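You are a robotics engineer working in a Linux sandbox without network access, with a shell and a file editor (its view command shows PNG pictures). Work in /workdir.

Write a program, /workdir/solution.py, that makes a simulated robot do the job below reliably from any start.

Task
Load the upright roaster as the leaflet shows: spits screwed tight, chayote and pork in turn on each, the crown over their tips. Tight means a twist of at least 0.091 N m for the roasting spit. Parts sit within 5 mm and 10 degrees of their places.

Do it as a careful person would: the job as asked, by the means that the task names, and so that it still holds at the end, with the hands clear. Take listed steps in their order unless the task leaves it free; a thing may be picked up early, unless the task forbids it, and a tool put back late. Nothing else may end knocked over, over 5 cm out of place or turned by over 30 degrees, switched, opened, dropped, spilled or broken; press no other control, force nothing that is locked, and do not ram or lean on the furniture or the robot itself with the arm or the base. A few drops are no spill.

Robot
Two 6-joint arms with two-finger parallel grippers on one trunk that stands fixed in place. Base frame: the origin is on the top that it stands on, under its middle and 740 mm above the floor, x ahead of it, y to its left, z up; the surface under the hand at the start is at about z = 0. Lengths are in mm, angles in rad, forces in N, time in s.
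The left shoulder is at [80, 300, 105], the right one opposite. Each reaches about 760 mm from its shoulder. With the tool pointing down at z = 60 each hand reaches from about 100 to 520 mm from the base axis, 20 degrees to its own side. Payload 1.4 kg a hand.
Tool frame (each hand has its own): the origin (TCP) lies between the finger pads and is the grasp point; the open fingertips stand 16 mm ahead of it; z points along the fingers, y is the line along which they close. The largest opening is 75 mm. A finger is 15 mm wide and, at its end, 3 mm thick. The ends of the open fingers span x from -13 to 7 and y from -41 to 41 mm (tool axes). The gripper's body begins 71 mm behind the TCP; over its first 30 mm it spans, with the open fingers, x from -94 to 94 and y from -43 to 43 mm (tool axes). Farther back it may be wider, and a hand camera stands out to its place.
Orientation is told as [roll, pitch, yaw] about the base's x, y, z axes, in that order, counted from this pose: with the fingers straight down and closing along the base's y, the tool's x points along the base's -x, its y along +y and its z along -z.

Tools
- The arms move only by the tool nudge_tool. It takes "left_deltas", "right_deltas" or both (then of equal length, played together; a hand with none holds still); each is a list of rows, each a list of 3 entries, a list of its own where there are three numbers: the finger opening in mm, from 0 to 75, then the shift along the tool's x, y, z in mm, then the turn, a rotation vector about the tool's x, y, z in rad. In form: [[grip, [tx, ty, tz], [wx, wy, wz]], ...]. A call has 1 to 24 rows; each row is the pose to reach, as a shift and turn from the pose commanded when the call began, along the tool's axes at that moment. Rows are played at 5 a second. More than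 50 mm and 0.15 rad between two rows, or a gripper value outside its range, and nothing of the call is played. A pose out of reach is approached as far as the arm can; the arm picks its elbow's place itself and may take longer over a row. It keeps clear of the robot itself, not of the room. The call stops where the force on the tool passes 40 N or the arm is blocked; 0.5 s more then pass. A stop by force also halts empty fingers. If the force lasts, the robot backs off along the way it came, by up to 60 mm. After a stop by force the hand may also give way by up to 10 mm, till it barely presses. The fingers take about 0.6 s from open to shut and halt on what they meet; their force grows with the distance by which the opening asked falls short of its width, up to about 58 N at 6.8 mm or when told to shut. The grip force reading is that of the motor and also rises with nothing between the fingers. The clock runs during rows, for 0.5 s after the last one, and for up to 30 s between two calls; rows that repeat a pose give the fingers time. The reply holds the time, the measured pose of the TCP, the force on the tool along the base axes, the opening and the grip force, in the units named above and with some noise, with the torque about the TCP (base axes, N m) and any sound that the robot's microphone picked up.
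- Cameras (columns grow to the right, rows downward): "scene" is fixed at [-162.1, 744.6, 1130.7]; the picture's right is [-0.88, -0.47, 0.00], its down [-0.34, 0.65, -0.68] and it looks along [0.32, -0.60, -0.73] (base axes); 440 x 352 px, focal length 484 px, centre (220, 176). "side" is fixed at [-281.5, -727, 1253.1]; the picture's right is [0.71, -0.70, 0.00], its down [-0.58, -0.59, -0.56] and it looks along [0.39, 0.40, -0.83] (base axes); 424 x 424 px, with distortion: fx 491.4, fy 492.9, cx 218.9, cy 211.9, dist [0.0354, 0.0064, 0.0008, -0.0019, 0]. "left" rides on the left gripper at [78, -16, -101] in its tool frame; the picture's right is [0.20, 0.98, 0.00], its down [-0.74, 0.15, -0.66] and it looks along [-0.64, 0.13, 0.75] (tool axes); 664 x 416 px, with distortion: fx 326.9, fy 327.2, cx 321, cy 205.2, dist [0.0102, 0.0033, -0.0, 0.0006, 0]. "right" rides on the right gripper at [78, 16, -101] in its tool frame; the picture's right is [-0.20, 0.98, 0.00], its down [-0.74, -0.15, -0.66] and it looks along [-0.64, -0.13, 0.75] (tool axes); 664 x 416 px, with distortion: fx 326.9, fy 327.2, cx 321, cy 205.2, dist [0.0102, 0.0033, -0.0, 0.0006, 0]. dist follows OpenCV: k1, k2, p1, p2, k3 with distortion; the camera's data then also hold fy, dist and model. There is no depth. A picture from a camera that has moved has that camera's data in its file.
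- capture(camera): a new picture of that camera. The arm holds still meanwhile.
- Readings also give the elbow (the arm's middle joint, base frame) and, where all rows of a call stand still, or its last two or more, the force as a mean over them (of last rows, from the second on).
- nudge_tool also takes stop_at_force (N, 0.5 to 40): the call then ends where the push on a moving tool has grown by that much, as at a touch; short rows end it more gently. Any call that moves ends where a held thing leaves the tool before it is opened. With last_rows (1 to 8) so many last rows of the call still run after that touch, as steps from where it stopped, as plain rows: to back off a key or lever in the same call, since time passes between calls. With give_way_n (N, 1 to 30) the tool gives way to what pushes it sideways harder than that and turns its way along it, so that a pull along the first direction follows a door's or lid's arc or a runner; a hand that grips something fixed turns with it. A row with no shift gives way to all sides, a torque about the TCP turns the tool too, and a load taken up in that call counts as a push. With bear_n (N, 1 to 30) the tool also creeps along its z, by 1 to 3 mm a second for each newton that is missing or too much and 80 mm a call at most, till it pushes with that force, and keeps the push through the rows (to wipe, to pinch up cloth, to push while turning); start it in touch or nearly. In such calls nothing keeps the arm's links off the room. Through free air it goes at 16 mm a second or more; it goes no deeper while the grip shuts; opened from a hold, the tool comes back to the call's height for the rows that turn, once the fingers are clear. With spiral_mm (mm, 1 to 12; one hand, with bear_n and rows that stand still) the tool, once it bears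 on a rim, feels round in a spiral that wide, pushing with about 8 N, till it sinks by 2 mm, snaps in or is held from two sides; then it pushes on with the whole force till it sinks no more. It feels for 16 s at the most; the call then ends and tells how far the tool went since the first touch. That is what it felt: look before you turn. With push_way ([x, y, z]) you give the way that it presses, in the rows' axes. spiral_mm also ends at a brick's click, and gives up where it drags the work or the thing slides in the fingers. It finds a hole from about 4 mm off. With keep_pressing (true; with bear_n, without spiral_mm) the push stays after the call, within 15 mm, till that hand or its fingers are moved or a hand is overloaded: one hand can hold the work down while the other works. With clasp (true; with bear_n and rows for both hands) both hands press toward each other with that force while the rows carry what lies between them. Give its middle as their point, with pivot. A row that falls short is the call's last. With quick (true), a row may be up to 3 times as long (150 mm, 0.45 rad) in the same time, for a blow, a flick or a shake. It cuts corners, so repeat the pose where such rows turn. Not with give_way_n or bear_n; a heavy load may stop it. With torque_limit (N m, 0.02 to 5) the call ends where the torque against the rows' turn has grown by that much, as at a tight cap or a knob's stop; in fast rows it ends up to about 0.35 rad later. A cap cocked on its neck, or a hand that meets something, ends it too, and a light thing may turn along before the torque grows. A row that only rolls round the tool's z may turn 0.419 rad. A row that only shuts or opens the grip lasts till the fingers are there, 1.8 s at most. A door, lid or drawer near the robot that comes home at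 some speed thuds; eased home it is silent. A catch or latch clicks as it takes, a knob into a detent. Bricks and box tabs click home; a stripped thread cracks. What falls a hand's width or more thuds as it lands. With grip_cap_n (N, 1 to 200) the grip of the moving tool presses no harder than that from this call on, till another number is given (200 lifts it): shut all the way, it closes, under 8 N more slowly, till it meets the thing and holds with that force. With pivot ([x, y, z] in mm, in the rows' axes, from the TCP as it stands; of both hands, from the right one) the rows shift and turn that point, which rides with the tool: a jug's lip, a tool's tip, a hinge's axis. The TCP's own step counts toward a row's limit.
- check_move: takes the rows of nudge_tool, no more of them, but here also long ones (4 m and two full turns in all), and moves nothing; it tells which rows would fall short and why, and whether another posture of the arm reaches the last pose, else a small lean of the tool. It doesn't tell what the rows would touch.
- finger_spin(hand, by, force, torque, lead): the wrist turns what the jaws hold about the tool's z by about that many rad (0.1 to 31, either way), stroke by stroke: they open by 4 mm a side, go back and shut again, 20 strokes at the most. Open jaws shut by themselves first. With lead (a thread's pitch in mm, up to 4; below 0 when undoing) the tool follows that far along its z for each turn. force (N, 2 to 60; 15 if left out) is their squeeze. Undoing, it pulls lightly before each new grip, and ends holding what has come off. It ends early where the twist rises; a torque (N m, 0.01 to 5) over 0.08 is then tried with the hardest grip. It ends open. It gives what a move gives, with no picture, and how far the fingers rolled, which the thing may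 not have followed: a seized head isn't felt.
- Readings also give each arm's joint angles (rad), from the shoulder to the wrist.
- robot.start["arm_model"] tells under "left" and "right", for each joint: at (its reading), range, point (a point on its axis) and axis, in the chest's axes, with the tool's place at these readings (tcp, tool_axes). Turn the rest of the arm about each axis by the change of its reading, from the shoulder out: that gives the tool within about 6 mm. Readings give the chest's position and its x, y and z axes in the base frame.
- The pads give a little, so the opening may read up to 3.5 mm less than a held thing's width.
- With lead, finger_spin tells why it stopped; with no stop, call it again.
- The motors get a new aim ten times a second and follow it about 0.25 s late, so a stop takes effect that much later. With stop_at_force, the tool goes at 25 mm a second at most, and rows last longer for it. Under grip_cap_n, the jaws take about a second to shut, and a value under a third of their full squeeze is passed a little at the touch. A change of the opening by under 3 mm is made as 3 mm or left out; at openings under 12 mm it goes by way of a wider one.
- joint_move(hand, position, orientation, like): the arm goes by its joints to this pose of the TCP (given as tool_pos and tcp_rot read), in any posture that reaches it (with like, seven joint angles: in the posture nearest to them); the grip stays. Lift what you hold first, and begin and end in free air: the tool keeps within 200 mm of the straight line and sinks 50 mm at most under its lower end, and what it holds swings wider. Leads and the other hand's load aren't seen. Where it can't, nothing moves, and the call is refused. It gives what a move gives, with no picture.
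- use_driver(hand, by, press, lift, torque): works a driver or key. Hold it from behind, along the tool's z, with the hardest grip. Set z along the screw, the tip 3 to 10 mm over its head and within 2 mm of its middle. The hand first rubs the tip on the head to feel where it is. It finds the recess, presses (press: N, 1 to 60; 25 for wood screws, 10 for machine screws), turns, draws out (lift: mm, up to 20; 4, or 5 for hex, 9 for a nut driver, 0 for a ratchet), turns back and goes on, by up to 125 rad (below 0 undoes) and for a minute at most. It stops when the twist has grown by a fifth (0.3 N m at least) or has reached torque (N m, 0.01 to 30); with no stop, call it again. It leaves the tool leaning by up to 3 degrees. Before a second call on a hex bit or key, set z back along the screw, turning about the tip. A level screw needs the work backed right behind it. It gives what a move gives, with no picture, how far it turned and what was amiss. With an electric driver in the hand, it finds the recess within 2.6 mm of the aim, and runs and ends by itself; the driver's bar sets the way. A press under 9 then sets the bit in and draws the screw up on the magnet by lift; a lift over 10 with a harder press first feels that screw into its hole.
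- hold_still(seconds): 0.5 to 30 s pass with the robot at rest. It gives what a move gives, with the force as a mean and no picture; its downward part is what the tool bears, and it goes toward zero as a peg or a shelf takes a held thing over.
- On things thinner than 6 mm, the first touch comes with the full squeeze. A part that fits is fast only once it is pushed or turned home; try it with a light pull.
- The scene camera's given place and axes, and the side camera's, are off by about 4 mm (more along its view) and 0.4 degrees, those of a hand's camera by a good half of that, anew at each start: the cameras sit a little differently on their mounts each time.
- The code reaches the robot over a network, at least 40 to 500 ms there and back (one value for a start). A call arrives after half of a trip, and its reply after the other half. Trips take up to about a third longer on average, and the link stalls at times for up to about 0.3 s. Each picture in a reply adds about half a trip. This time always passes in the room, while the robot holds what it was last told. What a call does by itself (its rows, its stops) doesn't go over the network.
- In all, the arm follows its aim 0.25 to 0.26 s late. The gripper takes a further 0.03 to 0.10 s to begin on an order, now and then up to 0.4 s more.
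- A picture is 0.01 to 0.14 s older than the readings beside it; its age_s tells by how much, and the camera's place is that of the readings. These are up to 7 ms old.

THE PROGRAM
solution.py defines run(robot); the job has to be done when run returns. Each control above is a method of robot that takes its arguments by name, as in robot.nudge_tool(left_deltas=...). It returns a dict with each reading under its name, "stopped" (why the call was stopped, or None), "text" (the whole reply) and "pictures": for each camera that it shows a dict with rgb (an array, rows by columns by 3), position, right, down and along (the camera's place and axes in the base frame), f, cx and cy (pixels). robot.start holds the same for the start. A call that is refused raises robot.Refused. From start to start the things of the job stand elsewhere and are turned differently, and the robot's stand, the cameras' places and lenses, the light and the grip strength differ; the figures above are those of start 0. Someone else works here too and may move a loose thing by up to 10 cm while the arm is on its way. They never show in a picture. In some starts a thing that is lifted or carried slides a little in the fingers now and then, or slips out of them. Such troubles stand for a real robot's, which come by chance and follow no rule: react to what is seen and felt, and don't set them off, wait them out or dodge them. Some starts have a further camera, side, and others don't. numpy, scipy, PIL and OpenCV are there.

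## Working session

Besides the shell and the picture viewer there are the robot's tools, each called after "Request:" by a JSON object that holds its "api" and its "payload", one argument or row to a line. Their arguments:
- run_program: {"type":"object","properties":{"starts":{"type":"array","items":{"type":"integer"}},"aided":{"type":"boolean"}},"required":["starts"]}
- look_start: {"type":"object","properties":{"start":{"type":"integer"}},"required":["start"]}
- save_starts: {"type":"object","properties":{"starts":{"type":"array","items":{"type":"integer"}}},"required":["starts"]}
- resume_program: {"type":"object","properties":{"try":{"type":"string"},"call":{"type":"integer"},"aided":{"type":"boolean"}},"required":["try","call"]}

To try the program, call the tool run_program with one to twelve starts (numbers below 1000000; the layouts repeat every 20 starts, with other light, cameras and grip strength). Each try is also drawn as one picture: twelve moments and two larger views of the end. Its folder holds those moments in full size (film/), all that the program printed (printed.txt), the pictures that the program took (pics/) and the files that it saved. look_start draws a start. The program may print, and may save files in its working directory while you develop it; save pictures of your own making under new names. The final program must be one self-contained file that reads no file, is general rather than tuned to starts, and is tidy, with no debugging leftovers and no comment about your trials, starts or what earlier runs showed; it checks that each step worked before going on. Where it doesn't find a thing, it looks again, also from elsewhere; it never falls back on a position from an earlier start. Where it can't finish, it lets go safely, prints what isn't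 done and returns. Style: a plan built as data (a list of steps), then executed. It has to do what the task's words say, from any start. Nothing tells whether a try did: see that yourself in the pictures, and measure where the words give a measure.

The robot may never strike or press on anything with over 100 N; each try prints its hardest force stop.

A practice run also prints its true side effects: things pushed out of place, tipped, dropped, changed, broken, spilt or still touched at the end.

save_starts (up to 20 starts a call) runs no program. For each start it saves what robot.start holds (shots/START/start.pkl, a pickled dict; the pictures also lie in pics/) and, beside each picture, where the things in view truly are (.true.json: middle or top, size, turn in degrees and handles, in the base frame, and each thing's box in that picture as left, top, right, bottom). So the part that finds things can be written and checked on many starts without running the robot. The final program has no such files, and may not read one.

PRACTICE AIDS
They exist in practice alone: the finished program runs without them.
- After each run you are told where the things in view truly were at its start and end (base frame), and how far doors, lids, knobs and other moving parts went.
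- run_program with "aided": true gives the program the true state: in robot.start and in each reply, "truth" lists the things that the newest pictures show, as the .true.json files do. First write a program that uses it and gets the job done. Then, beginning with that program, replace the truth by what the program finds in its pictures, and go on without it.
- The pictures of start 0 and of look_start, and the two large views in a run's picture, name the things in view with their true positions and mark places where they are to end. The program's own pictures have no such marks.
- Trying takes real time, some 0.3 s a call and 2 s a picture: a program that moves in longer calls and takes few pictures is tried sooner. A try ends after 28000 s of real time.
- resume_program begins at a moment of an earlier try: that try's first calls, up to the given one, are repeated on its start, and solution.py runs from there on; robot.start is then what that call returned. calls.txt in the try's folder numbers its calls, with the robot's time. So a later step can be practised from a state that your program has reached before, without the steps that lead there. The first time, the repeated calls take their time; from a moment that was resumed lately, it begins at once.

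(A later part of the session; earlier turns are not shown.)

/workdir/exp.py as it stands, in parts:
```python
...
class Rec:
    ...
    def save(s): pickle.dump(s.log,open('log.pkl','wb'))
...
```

Request:
{"api": "run_program", "payload": {
  "starts": [120,122,124,126,127,129,131,133]
}}

```text
start 120: the program ran to its end; ended at 1840 s after 1059 calls; force stops 0; side effects: none; picture: runs/058_start120/film.png
truly, at the start (base frame, mm): roaster foot middle [337.0, -151.0, 11.0], turned -86.0 degrees; chayote round middle [229.0, 289.0, 16.0], turned 97.0 degrees; pork round middle [230.0, -384.0, 19.0], turned -176.0 degrees; chayote round middle [292.0, 259.0, 19.0], turned -178.0 degrees; pork round middle [348.0, -377.0, 19.0], turned -114.0 degrees; chayote round middle [185.0, 215.0, 15.0], turned 36.0 degrees; pork round middle [296.0, -528.0, 19.0], turned 178.0 degrees; chayote round middle [289.0, 1.0, 19.0], turned -79.0 degrees; pork round middle [324.0, -440.0, 19.0], turned -90.0 degrees; chayote round middle [214.0, -7.0, 16.0], turned -135.0 degrees; pork round middle [174.0, -543.0, 9.0], turned 22.0 degrees; chayote round middle [150.0, 80.0, 9.0], turned 163.0 degrees; pork round middle [355.0, -530.0, 19.0], turned 178.0 degrees; roaster crown middle [474.0, -480.0, 25.0], turned -126.0 degrees; roasting spit middle [357.0, 283.0, 14.0], turned -21.0 degrees; roasting spit middle [495.0, 244.0, 19.0], turned 88.0 degrees
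truly, at the end (base frame, mm): roaster foot middle [339.0, -152.0, 11.0], turned -87.0 degrees; chayote round middle [368.0, -87.0, 28.0], turned 39.0 degrees; pork round middle [230.0, -384.0, 19.0], turned -176.0 degrees; chayote round middle [292.0, 259.0, 19.0], turned -178.0 degrees; pork round middle [315.0, -199.0, 56.0], turned -81.0 degrees; chayote round middle [185.0, 215.0, 14.0], turned 36.0 degrees; pork round middle [296.0, -528.0, 19.0], turned 178.0 degrees; chayote round middle [315.0, -199.0, 39.0], turned -112.0 degrees; pork round middle [309.0, -109.0, 56.0], turned -28.0 degrees; chayote round middle [390.0, -149.0, 39.0], turned 158.0 degrees; pork round middle [390.0, -149.0, 56.0], turned 41.0 degrees; chayote round middle [310.0, -109.0, 39.0], turned 117.0 degrees; pork round middle [355.0, -530.0, 19.0], turned 178.0 degrees; roaster crown middle [474.0, -480.0, 25.0], turned -126.0 degrees; roasting spit middle [391.0, -149.0, 64.0], turned -123.0 degrees; roasting spit middle [310.0, -108.0, 64.0], turned -34.0 degrees
set spit 2 on its stud: the fingers met something above the spit
put a chayote round on spit 2 (layer 1): the right hand lost its hold
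put a chayote round on spit 1 (layer 3): the chayote round isn't in its place
put a chayote round on spit 1 (layer 3): no hand can fetch a chayote round
put a chayote round on spit 1 (layer 3): no hand can fetch a chayote round
put a chayote round on spit 1 (layer 3): no hand can fetch a chayote round
put a chayote round on spit 1 (layer 3): no hand can fetch a chayote round
put a chayote round on spit 1 (layer 3): no hand can fetch a chayote round
put a chayote round on spit 1 (layer 3): no hand can fetch a chayote round
put a chayote round on spit 1 (layer 3): no hand can fetch a chayote round
Not done: put a chayote round on spit 1 (layer 3); put a chayote round on spit 2 (layer 3); put a chayote round on spit 3 (layer 3); put a pork round on spit 1 (layer 4); put a pork round on spit 2 (layer 4); put a pork round on spit 3 (layer 4); put the crown over the tips; take the hands clear

start 122: the program ran to its end; ended at 1994 s after 1210 calls; force stops 0; side effects: none; picture: runs/058_start122/film.png
truly, at the start (base frame, mm): roaster foot middle [387.0, 46.0, 11.0], turned -176.0 degrees; chayote round middle [238.0, 475.0, 19.0], turned -25.0 degrees; pork round middle [199.0, -327.0, 19.0], turned 166.0 degrees; chayote round middle [253.0, 351.0, 19.0], turned 149.0 degrees; pork round middle [324.0, -160.0, 19.0], turned -90.0 degrees; chayote round middle [165.0, 412.0, 9.0], turned 106.0 degrees; pork round middle [158.0, -207.0, 9.0], turned -154.0 degrees; chayote round middle [258.0, 273.0, 19.0], turned 103.0 degrees; pork round middle [393.0, -180.0, 19.0], turned -105.0 degrees; chayote round middle [180.0, 194.0, 9.0], turned 2.0 degrees; pork round middle [291.0, -361.0, 19.0], turned -172.0 degrees; chayote round middle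 [188.0, 258.0, 15.0], turned 63.0 degrees; pork round middle [355.0, -312.0, 19.0], turned 37.0 degrees; roaster crown middle [509.0, -249.0, 25.0], turned -135.0 degrees; roasting spit middle [340.0, 481.0, 15.0], turned 128.0 degrees; roasting spit middle [371.0, 336.0, 20.0], turned 81.0 degrees
truly, at the end (base frame, mm): roaster foot middle [387.0, 46.0, 11.0], turned -175.0 degrees; chayote round middle [391.0, -6.0, 39.0], turned -19.0 degrees; pork round middle [339.0, 67.0, 89.0], turned -36.0 degrees; chayote round middle [340.0, 69.0, 39.0], turned -173.0 degrees; pork round middle [392.0, -6.0, 55.0], turned -145.0 degrees; chayote round middle [428.0, 76.0, 72.0], turned 125.0 degrees; pork round middle [429.0, 76.0, 55.0], turned -60.0 degrees; chayote round middle [430.0, 76.0, 39.0], turned -177.0 degrees; pork round middle [391.0, -8.0, 89.0], turned -69.0 degrees; chayote round middle [391.0, -6.0, 72.0], turned 101.0 degrees; pork round middle [429.0, 74.0, 89.0], turned -32.0 degrees; chayote round middle [340.0, 67.0, 72.0], turned 111.0 degrees; pork round middle [341.0, 68.0, 55.0], turned 158.0 degrees; roaster crown middle [399.0, 53.0, 113.0], turned -55.0 degrees; roasting spit middle [391.0, -6.0, 64.0], turned 15.0 degrees; roasting spit middle [430.0, 75.0, 64.0], turned -54.0 degrees
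put a chayote round on spit 3 (layer 1): the chayote round is not where it was
The roaster is loaded.

start 124: the program ran to its end; ended at 1828 s after 1175 calls; force stops 0; side effects: none; picture: runs/058_start124/film.png
truly, at the start (base frame, mm): roaster foot middle [344.0, 55.0, 11.0], turned -90.0 degrees; chayote round middle [244.0, 430.0, 19.0], turned -90.0 degrees; pork round middle [262.0, -122.0, 19.0], turned -23.0 degrees; chayote round middle [307.0, 433.0, 19.0], turned 28.0 degrees; pork round middle [324.0, -160.0, 19.0], turned -90.0 degrees; chayote round middle [167.0, 191.0, 9.0], turned -58.0 degrees; pork round middle [189.0, -156.0, 15.0], turned -58.0 degrees; chayote round middle [148.0, 299.0, 9.0], turned -25.0 degrees; pork round middle [324.0, -240.0, 19.0], turned -90.0 degrees; chayote round middle [176.0, 460.0, 9.0], turned -155.0 degrees; pork round middle [184.0, -256.0, 14.0], turned -8.0 degrees; chayote round middle [256.0, 235.0, 19.0], turned -130.0 degrees; pork round middle [390.0, -333.0, 19.0], turned -123.0 degrees; roaster crown middle [422.0, -167.0, 25.0], turned -96.0 degrees; roasting spit middle [533.0, 296.0, 17.0], turned -1.0 degrees; roasting spit middle [400.0, 367.0, 20.0], turned 2.0 degrees
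truly, at the end (base frame, mm): roaster foot middle [344.0, 55.0, 11.0], turned -90.0 degrees; chayote round middle [318.0, 101.0, 39.0], turned -150.0 degrees; pork round middle [396.0, 56.0, 55.0], turned 5.0 degrees; chayote round middle [396.0, 56.0, 39.0], turned 42.0 degrees; pork round middle [318.0, 9.0, 55.0], turned -75.0 degrees; chayote round middle [317.0, 100.0, 72.0], turned -132.0 degrees; pork round middle [319.0, 100.0, 55.0], turned 49.0 degrees; chayote round middle [317.0, 10.0, 72.0], turned 123.0 degrees; pork round middle [317.0, 99.0, 89.0], turned 45.0 degrees; chayote round middle [396.0, 56.0, 72.0], turned 25.0 degrees; pork round middle [319.0, 9.0, 89.0], turned -169.0 degrees; chayote round middle [318.0, 11.0, 39.0], turned -55.0 degrees; pork round middle [397.0, 55.0, 89.0], turned -122.0 degrees; roaster crown middle [357.0, 54.0, 113.0], turned -90.0 degrees; roasting spit middle [318.0, 10.0, 64.0], turned -159.0 degrees; roasting spit middle [396.0, 55.0, 64.0], turned 150.0 degrees
The roaster is loaded.

start 126: the program ran to its end; ended at 2062 s after 1754 calls; force stops 0; side effects: none; picture: runs/058_start126/film.png
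truly, at the start (base frame, mm): roaster foot middle [338.0, -52.0, 11.0], turned -97.0 degrees; chayote round middle [200.0, 290.0, 19.0], turned -126.0 degrees; pork round middle [215.0, -201.0, 19.0], turned 14.0 degrees; chayote round middle [294.0, 342.0, 19.0], turned -75.0 degrees; pork round middle [429.0, -414.0, 19.0], turned -152.0 degrees; chayote round middle [167.0, 367.0, 9.0], turned -176.0 degrees; pork round middle [169.0, -469.0, 9.0], turned 144.0 degrees; chayote round middle [258.0, 129.0, 19.0], turned -2.0 degrees; pork round middle [324.0, -340.0, 19.0], turned -90.0 degrees; chayote round middle [230.0, 215.0, 19.0], turned 83.0 degrees; pork round middle [168.0, -369.0, 9.0], turned 74.0 degrees; chayote round middle [161.0, 153.0, 9.0], turned -42.0 degrees; pork round middle [324.0, -420.0, 19.0], turned -90.0 degrees; roaster crown middle [460.0, -287.0, 25.0], turned -92.0 degrees; roasting spit middle [376.0, 231.0, 20.0], turned 90.0 degrees; roasting spit middle [417.0, 298.0, 20.0], turned 92.0 degrees
truly, at the end (base frame, mm): roaster foot middle [337.0, -52.0, 11.0], turned -95.0 degrees; chayote round middle [316.0, -3.0, 73.0], turned -71.0 degrees; pork round middle [389.0, -58.0, 56.0], turned 113.0 degrees; chayote round middle [307.0, -93.0, 39.0], turned -52.0 degrees; pork round middle [429.0, -414.0, 19.0], turned -152.0 degrees; chayote round middle [309.0, -93.0, 73.0], turned -62.0 degrees; pork round middle [169.0, -469.0, 9.0], turned 144.0 degrees; chayote round middle [314.0, -4.0, 39.0], turned -81.0 degrees; pork round middle [308.0, -95.0, 56.0], turned -20.0 degrees; chayote round middle [389.0, -57.0, 73.0], turned 47.0 degrees; pork round middle [168.0, -369.0, 9.0], turned 74.0 degrees; chayote round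 middle [388.0, -57.0, 39.0], turned -77.0 degrees; pork round middle [315.0, -6.0, 56.0], turned -80.0 degrees; roaster crown middle [460.0, -287.0, 25.0], turned -91.0 degrees; roasting spit middle [316.0, -4.0, 64.0], turned 46.0 degrees; roasting spit middle [308.0, -94.0, 64.0], turned -17.0 degrees
put a chayote round on spit 3 (layer 3): the chayote round isn't in its place
put a chayote round on spit 3 (layer 3): no chayote round is to be seen
put a chayote round on spit 3 (layer 3): no chayote round is to be seen
put a chayote round on spit 3 (layer 3): no chayote round is to be seen
put a chayote round on spit 3 (layer 3): no chayote round is to be seen
put a chayote round on spit 3 (layer 3): no chayote round is to be seen
put a chayote round on spit 3 (layer 3): no chayote round is to be seen
put a chayote round on spit 3 (layer 3): no chayote round is to be seen
Not done: put a chayote round on spit 3 (layer 3); put a pork round on spit 1 (layer 4); put a pork round on spit 2 (layer 4); put a pork round on spit 3 (layer 4); put the crown over the tips; take the hands clear

start 127: the program ran to its end; ended at 1984 s after 1159 calls; force stops 0; side effects: none; picture: runs/058_start127/film.png
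truly, at the start (base frame, mm): roaster foot middle [361.0, -103.0, 11.0], turned 94.0 degrees; chayote round middle [298.0, 275.0, 19.0], turned 117.0 degrees; pork round middle [176.0, -309.0, 9.0], turned 135.0 degrees; chayote round middle [155.0, 183.0, 9.0], turned -135.0 degrees; pork round middle [394.0, -496.0, 19.0], turned -81.0 degrees; chayote round middle [165.0, 65.0, 9.0], turned -6.0 degrees; pork round middle [186.0, -401.0, 15.0], turned -144.0 degrees; chayote round middle [237.0, 99.0, 19.0], turned 84.0 degrees; pork round middle [324.0, -390.0, 19.0], turned -90.0 degrees; chayote round middle [225.0, 198.0, 19.0], turned -162.0 degrees; pork round middle [224.0, -488.0, 19.0], turned -2.0 degrees; chayote round middle [310.0, 107.0, 19.0], turned 167.0 degrees; pork round middle [331.0, -500.0, 19.0], turned 11.0 degrees; roaster crown middle [492.0, -394.0, 25.0], turned -10.0 degrees; roasting spit middle [519.0, 246.0, 17.0], turned 3.0 degrees; roasting spit middle [475.0, 142.0, 20.0], turned 169.0 degrees
truly, at the end (base frame, mm): roaster foot middle [362.0, -104.0, 11.0], turned 94.0 degrees; chayote round middle [309.0, -107.0, 72.0], turned -14.0 degrees; pork round middle [390.0, -149.0, 89.0], turned -57.0 degrees; chayote round middle [390.0, -149.0, 72.0], turned 111.0 degrees; pork round middle [384.0, -58.0, 89.0], turned -2.0 degrees; chayote round middle [384.0, -58.0, 39.0], turned -44.0 degrees; pork round middle [310.0, -108.0, 89.0], turned -7.0 degrees; chayote round middle [309.0, -107.0, 39.0], turned 58.0 degrees; pork round middle [310.0, -108.0, 55.0], turned -41.0 degrees; chayote round middle [384.0, -58.0, 72.0], turned 158.0 degrees; pork round middle [389.0, -148.0, 55.0], turned -27.0 degrees; chayote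 round middle [392.0, -148.0, 39.0], turned 127.0 degrees; pork round middle [384.0, -59.0, 55.0], turned 73.0 degrees; roaster crown middle [348.0, -106.0, 113.0], turned 93.0 degrees; roasting spit middle [390.0, -147.0, 64.0], turned 144.0 degrees; roasting spit middle [310.0, -107.0, 64.0], turned 96.0 degrees
The roaster is loaded.

start 129: the program ran to its end; ended at 1911 s after 1143 calls; force stops 0; side effects: none; picture: runs/058_start129/film.png
truly, at the start (base frame, mm): roaster foot middle [344.0, -145.0, 11.0], turned -90.0 degrees; chayote round middle [221.0, 44.0, 19.0], turned 17.0 degrees; pork round middle [208.0, -284.0, 16.0], turned -70.0 degrees; chayote round middle [313.0, -7.0, 16.0], turned 13.0 degrees; pork round middle [353.0, -372.0, 19.0], turned -177.0 degrees; chayote round middle [301.0, 275.0, 19.0], turned -94.0 degrees; pork round middle [299.0, -433.0, 19.0], turned -98.0 degrees; chayote round middle [285.0, 119.0, 19.0], turned -127.0 degrees; pork round middle [340.0, -515.0, 19.0], turned -115.0 degrees; chayote round middle [149.0, 168.0, 9.0], turned 78.0 degrees; pork round middle [258.0, -554.0, 19.0], turned -146.0 degrees; chayote round middle [215.0, 267.0, 19.0], turned -105.0 degrees; pork round middle [432.0, -545.0, 19.0], turned 158.0 degrees; roaster crown middle [452.0, -410.0, 25.0], turned -90.0 degrees; roasting spit middle [519.0, 173.0, 18.0], turned 16.0 degrees; roasting spit middle [360.0, 347.0, 10.0], turned 144.0 degrees
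truly, at the end (base frame, mm): roaster foot middle [345.0, -145.0, 11.0], turned -89.0 degrees; chayote round middle [318.0, -101.0, 39.0], turned -12.0 degrees; pork round middle [317.0, -100.0, 89.0], turned -119.0 degrees; chayote round middle [396.0, -145.0, 39.0], turned -87.0 degrees; pork round middle [396.0, -144.0, 55.0], turned -87.0 degrees; chayote round middle [319.0, -99.0, 72.0], turned -61.0 degrees; pork round middle [318.0, -100.0, 55.0], turned -52.0 degrees; chayote round middle [319.0, -188.0, 39.0], turned 160.0 degrees; pork round middle [396.0, -145.0, 89.0], turned -56.0 degrees; chayote round middle [397.0, -145.0, 72.0], turned 33.0 degrees; pork round middle [320.0, -190.0, 55.0], turned -71.0 degrees; chayote round middle [320.0, -191.0, 72.0], turned 151.0 degrees; pork round middle [320.0, -189.0, 89.0], turned -141.0 degrees; roaster crown middle [357.0, -145.0, 113.0], turned -89.0 degrees; roasting spit middle [319.0, -190.0, 64.0], turned 22.0 degrees; roasting spit middle [397.0, -144.0, 64.0], turned -40.0 degrees
set spit 1 on its stud: the spit is not where it was
The roaster is loaded.

start 131: the program ran to its end; ended at 1775 s after 1166 calls; force stops 0; side effects: none; picture: runs/058_start131/film.png
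truly, at the start (base frame, mm): roaster foot middle [344.0, -45.0, 11.0], turned -90.0 degrees; chayote round middle [165.0, 272.0, 9.0], turned 57.0 degrees; pork round middle [244.0, -203.0, 19.0], turned 176.0 degrees; chayote round middle [254.0, 337.0, 19.0], turned 175.0 degrees; pork round middle [327.0, -278.0, 19.0], turned -78.0 degrees; chayote round middle [233.0, 266.0, 19.0], turned -6.0 degrees; pork round middle [164.0, -231.0, 9.0], turned -33.0 degrees; chayote round middle [320.0, 262.0, 19.0], turned 12.0 degrees; pork round middle [346.0, -350.0, 19.0], turned 120.0 degrees; chayote round middle [178.0, 139.0, 9.0], turned -35.0 degrees; pork round middle [161.0, -323.0, 9.0], turned 45.0 degrees; chayote round middle [252.0, 136.0, 19.0], turned 104.0 degrees; pork round middle [421.0, -446.0, 19.0], turned -48.0 degrees; roaster crown middle [443.0, -285.0, 25.0], turned 92.0 degrees; roasting spit middle [514.0, 330.0, 14.0], turned 160.0 degrees; roasting spit middle [396.0, 273.0, 20.0], turned -165.0 degrees
truly, at the end (base frame, mm): roaster foot middle [343.0, -43.0, 11.0], turned -89.0 degrees; chayote round middle [317.0, -88.0, 72.0], turned 45.0 degrees; pork round middle [318.0, -88.0, 55.0], turned -168.0 degrees; chayote round middle [394.0, -44.0, 72.0], turned 27.0 degrees; pork round middle [316.0, 1.0, 55.0], turned -123.0 degrees; chayote round middle [318.0, 0.0, 72.0], turned -155.0 degrees; pork round middle [317.0, 0.0, 89.0], turned 149.0 degrees; chayote round middle [317.0, 2.0, 39.0], turned 48.0 degrees; pork round middle [395.0, -42.0, 55.0], turned -115.0 degrees; chayote round middle [394.0, -43.0, 39.0], turned -17.0 degrees; pork round middle [317.0, -90.0, 89.0], turned -102.0 degrees; chayote round middle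 [317.0, -89.0, 39.0], turned 89.0 degrees; pork round middle [394.0, -44.0, 89.0], turned -2.0 degrees; roaster crown middle [337.0, -54.0, 113.0], turned 150.0 degrees; roasting spit middle [318.0, -89.0, 64.0], turned 87.0 degrees; roasting spit middle [395.0, -43.0, 64.0], turned -112.0 degrees
The roaster is loaded.

start 133: the program ran to its end; ended at 1724 s after 1263 calls; force stops 0; side effects: none; picture: runs/058_start133/film.png
truly, at the start (base frame, mm): roaster foot middle [392.0, 58.0, 11.0], turned 94.0 degrees; chayote round middle [314.0, 356.0, 19.0], turned -96.0 degrees; pork round middle [162.0, -262.0, 9.0], turned -103.0 degrees; chayote round middle [147.0, 213.0, 9.0], turned -156.0 degrees; pork round middle [324.0, -160.0, 19.0], turned -90.0 degrees; chayote round middle [148.0, 346.0, 9.0], turned 103.0 degrees; pork round middle [216.0, -359.0, 19.0], turned 133.0 degrees; chayote round middle [307.0, 478.0, 19.0], turned -138.0 degrees; pork round middle [324.0, -240.0, 19.0], turned -90.0 degrees; chayote round middle [241.0, 372.0, 19.0], turned -12.0 degrees; pork round middle [180.0, -84.0, 9.0], turned 146.0 degrees; chayote round middle [178.0, 455.0, 9.0], turned 5.0 degrees; pork round middle [324.0, -320.0, 19.0], turned -90.0 degrees; roaster crown middle [445.0, -275.0, 25.0], turned -114.0 degrees; roasting spit middle [392.0, 447.0, 20.0], turned 108.0 degrees; roasting spit middle [534.0, 476.0, 15.0], turned 11.0 degrees
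truly, at the end (base frame, mm): roaster foot middle [393.0, 59.0, 11.0], turned 93.0 degrees; chayote round middle [416.0, 106.0, 39.0], turned 130.0 degrees; pork round middle [340.0, 56.0, 89.0], turned -26.0 degrees; chayote round middle [417.0, 105.0, 72.0], turned 57.0 degrees; pork round middle [418.0, 104.0, 55.0], turned -60.0 degrees; chayote round middle [341.0, 58.0, 72.0], turned -122.0 degrees; pork round middle [342.0, 56.0, 55.0], turned 119.0 degrees; chayote round middle [421.0, 16.0, 39.0], turned 74.0 degrees; pork round middle [423.0, 15.0, 89.0], turned -131.0 degrees; chayote round middle [341.0, 58.0, 39.0], turned -144.0 degrees; pork round middle [420.0, 15.0, 55.0], turned 177.0 degrees; chayote round middle [420.0, 16.0, 72.0], turned -23.0 degrees; pork round middle [416.0, 106.0, 89.0], turned 34.0 degrees; roaster crown middle [399.0, 71.0, 113.0], turned -26.0 degrees; roasting spit middle [421.0, 15.0, 64.0], turned -17.0 degrees; roasting spit middle [341.0, 57.0, 64.0], turned -164.0 degrees
The roaster is loaded.
```

```bash
cd /workdir; cat > mont.py <<'E'
import sys,glob,os
from PIL import Image,ImageDraw
run,lo,hi=sys.argv[1],int(sys.argv[2]),int(sys.argv[3])
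n=lambda f:int(os.path.basename(f).split('_')[0])
fs=[f for f in sorted(glob.glob(f'runs/{run}/pics/*.png'),key=n) if lo<=n(f)<=hi][:int(sys.argv[4]) if len(sys.argv)>4 else 9]
W=Image.new('RGB',(664*3,416*((len(fs)+2)//3)))
for i,f in enumerate(fs):
    im=Image.open(f).convert('RGB'); ImageDraw.Draw(im).text((5,400),os.path.basename(f),fill=(255,0,0))
    W.paste(im,((i%3)*664,(i//3)*416))
W.save('/tmp/m.png'); print([n(f) for f in fs])
E
for r in 058_start120 058_start126; do ls -v runs/$r/pics | grep png | tr '\n' ' ' | sed 's/_right.png/r/g; s/_left.png/l/g' | tail -c 900; echo; done; head -3 runs/058_start120/calls.txt | cut -c1-200
```

```text
000l 000r 000_scene.png 000_side.png 010_scene.png 014r 019r 024r 029r 033r 038r 042r 047r 052r 058r 063r 068r 074r 078r 084r 088r 093r 098r 102r 107r 112r 117r 121r 129l 134l 138l 143l 147l 152l 156l 161l 165l 170l 174l 179l 183l 187l 192l 196l 200l 205l 211l 218l 236l 255r 274r 286r 300r 358r 379r 400l 404l 410l 414l 418l 424l 440l 460l 477l 496r 510r 521r 533r 586r 611l 624l 642l 660l 678r 695r 707r 718r 771r 788r 804r 807r 814r 819r 843r 847r 851r 855r 860r 864r 884r 888r 895r 902r 919r 922r 929r 934r 953r 957r 964r 969r 987r 990r 998r 1003r 1022r 1026r 1033r 1042l 1060l 1067l 1071l 1075l 1085r 1089r 1093r 1097r 1101r 1105r 1109r 1113r 1117r 1122r 
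1169r 1173r 1177r 1181r 1185r 1191r 1195r 1199r 1203r 1207r 1211r 1215r 1224l 1228l 1232l 1236l 1240l 1244l 1248l 1252l 1256l 1260l 1268r 1272r 1276r 1280r 1284r 1288r 1292r 1296r 1300r 1304r 1308r 1312r 1319l 1323l 1327l 1331l 1335l 1339l 1343l 1347l 1351l 1355l 1359l 1366r 1371r 1375r 1379r 1383r 1387r 1391r 1395r 1399r 1403r 1407r 1413r 1417r 1424l 1428l 1432l 1436l 1440l 1444l 1448l 1452l 1456l 1460l 1467r 1471r 1475r 1479r 1484r 1488r 1492r 1496r 1500r 1505r 1509r 1513r 1517r 1524l 1528l 1532l 1536l 1540l 1544l 1548l 1553l 1557l 1561l 1565l 1572r 1576r 1580r 1584r 1588r 1593r 1597r 1601r 1605r 1609r 1613r 1617r 1623r 1630l 1634l 1638l 1642l 1646l 1650l 1654l 1658l 1662l 1666l 1673r 1677r 1681r 1685r 1689r 1693r 1697r 1701r 1705r 1709r 1714r 1718r 1725l 1729l 1733l 1737l 1741l 1745l 1749l 1753l 1757l 1761l 1768r 1772r 1776r 1780r 1784r 1788r 1794r 1798r 1802r 1806r 1810r 1814r 1818r 
1 1.0 s joint_move
2 2.1 s joint_move
3 2.5 s check_move
```

```bash
cd /workdir; python3 mont.py 058_start120 1020 1122 15
```

```text
[1022, 1026, 1033, 1042, 1060, 1067, 1071, 1075, 1085, 1089, 1093, 1097, 1101, 1105, 1109]
```

View /tmp/m.png

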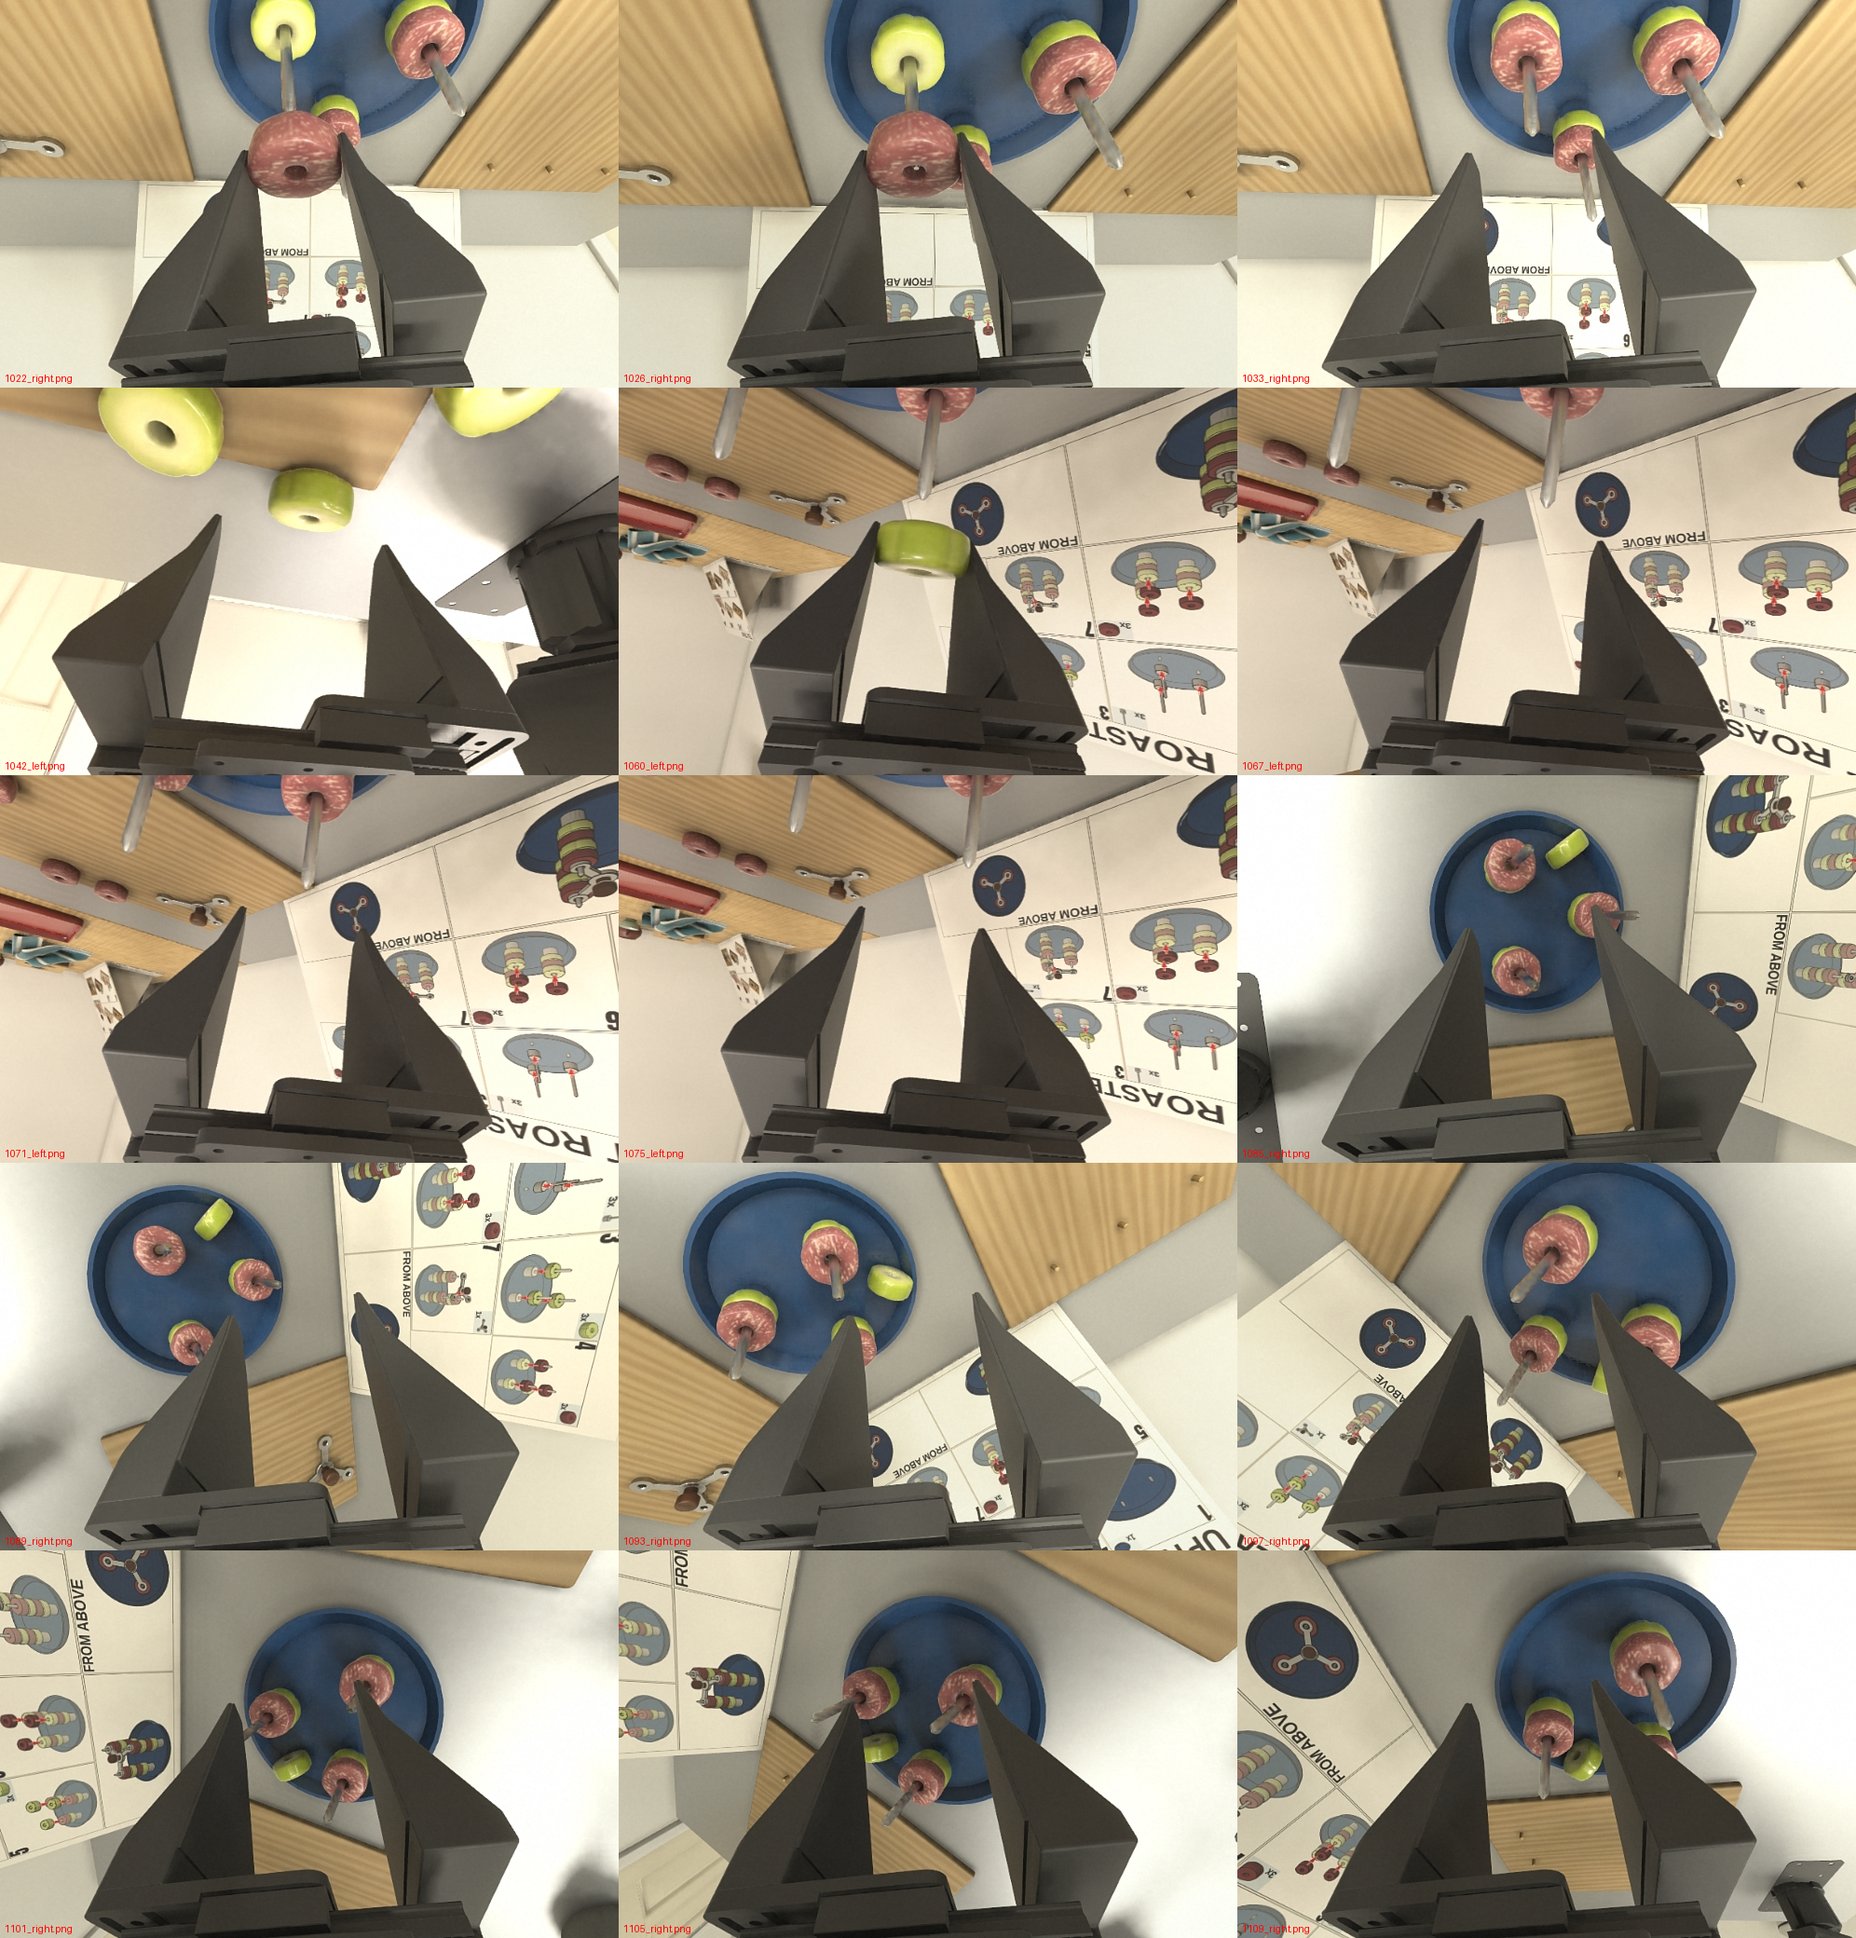

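```bash
cd /workdir; sed -n '985,1010p' runs/058_start120/calls.txt | cut -c1-200; wc -l runs/058_start120/calls.txt;  ls -v runs/058_start126/pics | grep png | tr '\n' ' ' | sed 's/_right.png/r/g; s/_left.png/l/g' | cut -c 300-900; python3 mont.py 058_start126 1090 1200 12
```

```text
985 1729.8 s nudge_tool
986 1731.7 s nudge_tool
987 1733.8 s nudge_tool
988 1737.3 s nudge_tool
989 1739.2 s nudge_tool
990 1740.0 s check_move
991 1740.4 s check_move
992 1746.1 s nudge_tool
993 1747.2 s joint_move
994 1748.5 s nudge_tool
995 1748.8 s capture
996 1751.8 s nudge_tool
997 1753.3 s nudge_tool
998 1754.6 s nudge_tool
999 1755.4 s check_move
1000 1755.8 s check_move
1001 1757.7 s nudge_tool
1002 1758.0 s capture
1003 1759.1 s check_move
1004 1759.5 s check_move
1005 1761.4 s nudge_tool
1006 1761.8 s capture
1007 1762.8 s check_move
1008 1763.2 s check_move
1009 1764.8 s nudge_tool
1010 1765.2 s capture
1059 runs/058_start120/calls.txt
r 390l 412l 432r 446r 457r 482r 540l 556l 574l 592r 609r 621r 636r 690r 710r 729r 733r 740r 749l 771l 774l 781l 788l 806l 810l 817l 825r 843r 847r 854r 861r 878r 881r 889r 895r 911r 915r 922r 926r 942r 948r 955r 967l 984l 988l 995l 1004l 1037l 1044l 1051l 1055l 1059l 1069r 1075r 1079r 1084r 1088r 1092r 1096r 1100r 1104r 1108r 1115l 1119l 1123l 1127l 1131l 1135l 1139l 1143l 1147l 1151l 1157l 1165r 1169r 1173r 1177r 1181r 1185r 1191r 1195r 1199r 1203r 1207r 1211r 1215r 1224l 1228l 1232l 1236l 1240l 1244l 1248l 1252l 1256l 1260l 1268r 1272r 1276r 1280r 1284r 1288r 1292r 1296r 1300r 1304r 1308r 131
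[1092, 1096, 1100, 1104, 1108, 1115, 1119, 1123, 1127, 1131, 1135, 1139]
```

View /tmp/m.png

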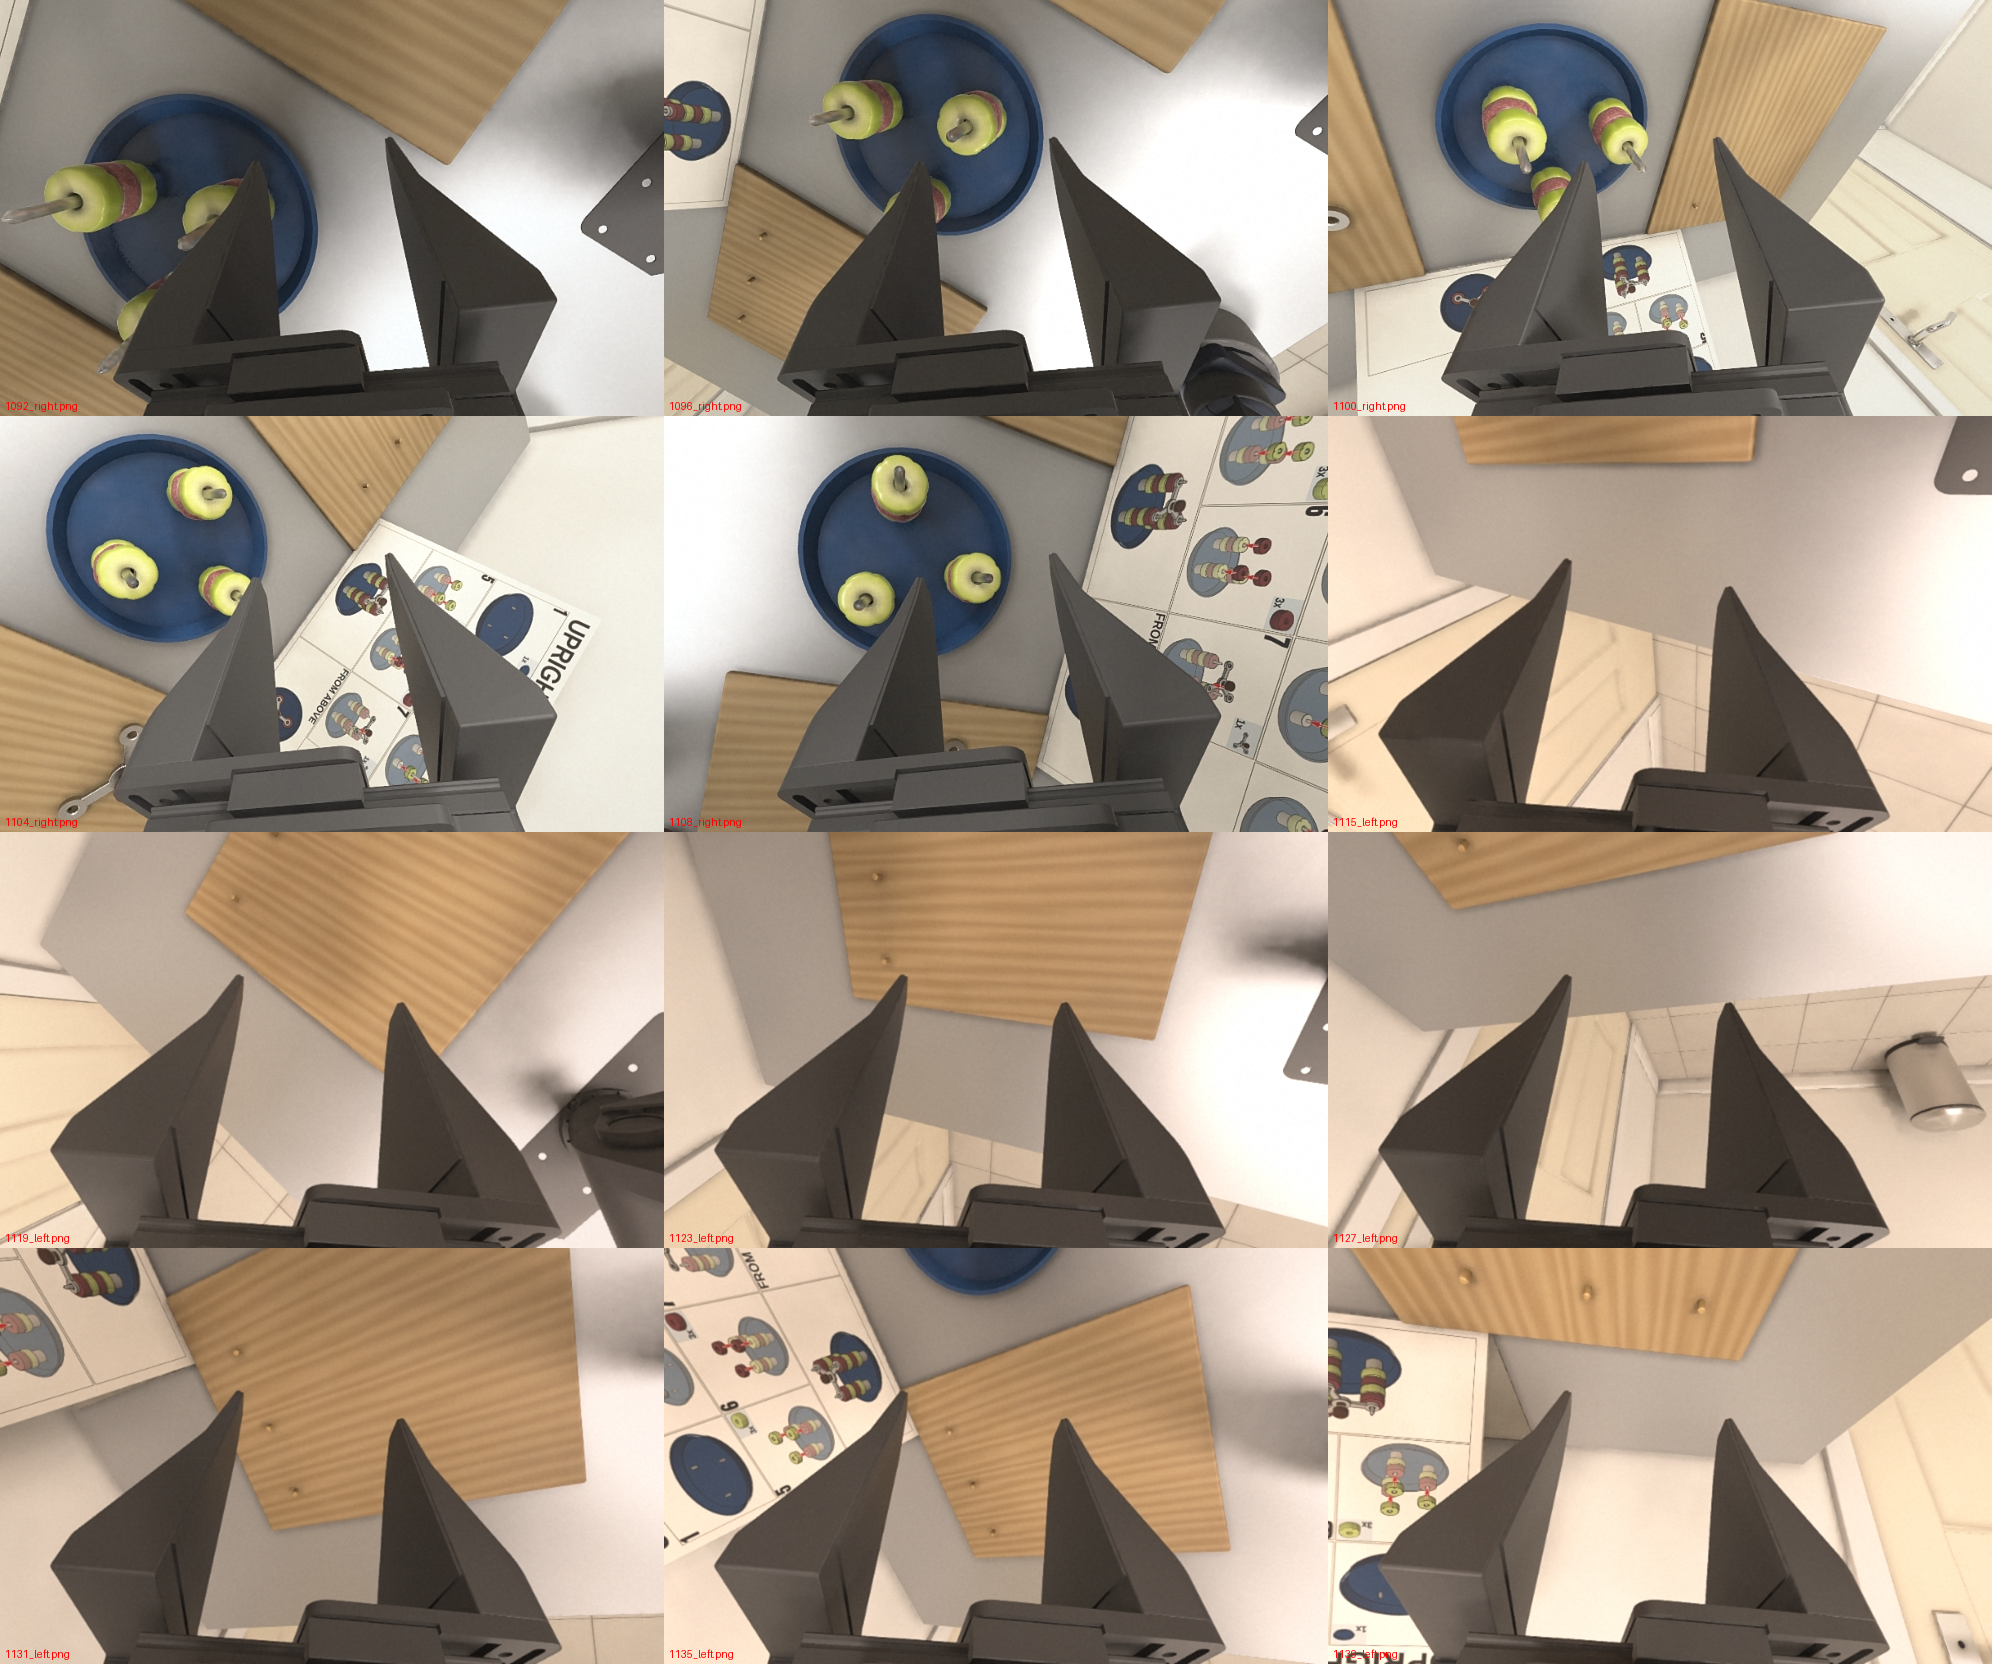

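```bash
cd /workdir; python3 mont.py 058_start126 1000 1060 6; sed -n '972,990p' runs/058_start120/calls.txt | tr '\n' ';'; cat stub.py; cat lg.sh; cat cfg.json
```

```text
[1004, 1037, 1044, 1051, 1055, 1059]
972 1711.8 s check_move;973 1712.2 s check_move;974 1716.5 s nudge_tool;975 1717.3 s check_move;976 1717.7 s check_move;977 1722.2 s nudge_tool;978 1722.6 s capture;979 1723.4 s check_move;980 1723.8 s check_move;981 1724.2 s check_move;982 1725.7 s nudge_tool;983 1727.0 s nudge_tool;984 1728.5 s nudge_tool;985 1729.8 s nudge_tool;986 1731.7 s nudge_tool;987 1733.8 s nudge_tool;988 1737.3 s nudge_tool;989 1739.2 s nudge_tool;990 1740.0 s check_move;import sys
sys.path.insert(0,'/workdir')
from harness import run
#!/bin/bash
# lg.sh run step [-a]: log from step on
f=$(ls -d /workdir/runs/$1* | tail -1)/log.txt
if [ "$3" = "-a" ]; then sed -n "/=== step $2 /,\$p" $f; else sed -n "/=== step $2 /,\$p" $f | grep -v '^ *[0-9.]* *#[0-9]'; fi | grep -v "< sight_held\|> sight\|> peek\|< peek\|> loose\|> best_\|> settle\|> lower\|stroke_room\|best_turn\|> let_go\|< loose" | sed 's/; the commanded.*//; s/stopped in row/STOP/; s/the force on the tool changed by as much as was asked/touch/; s/{.grip_cap_n.: 200}//; s/nudge //; s/stop_at_force/s/; s/  */ /g; s/ cpu[0-9.]*//; s/fits\///; s/\[ /[/g; s/ \]/]/g' | cut -c1-${W:-170}
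{"stock":1}
```

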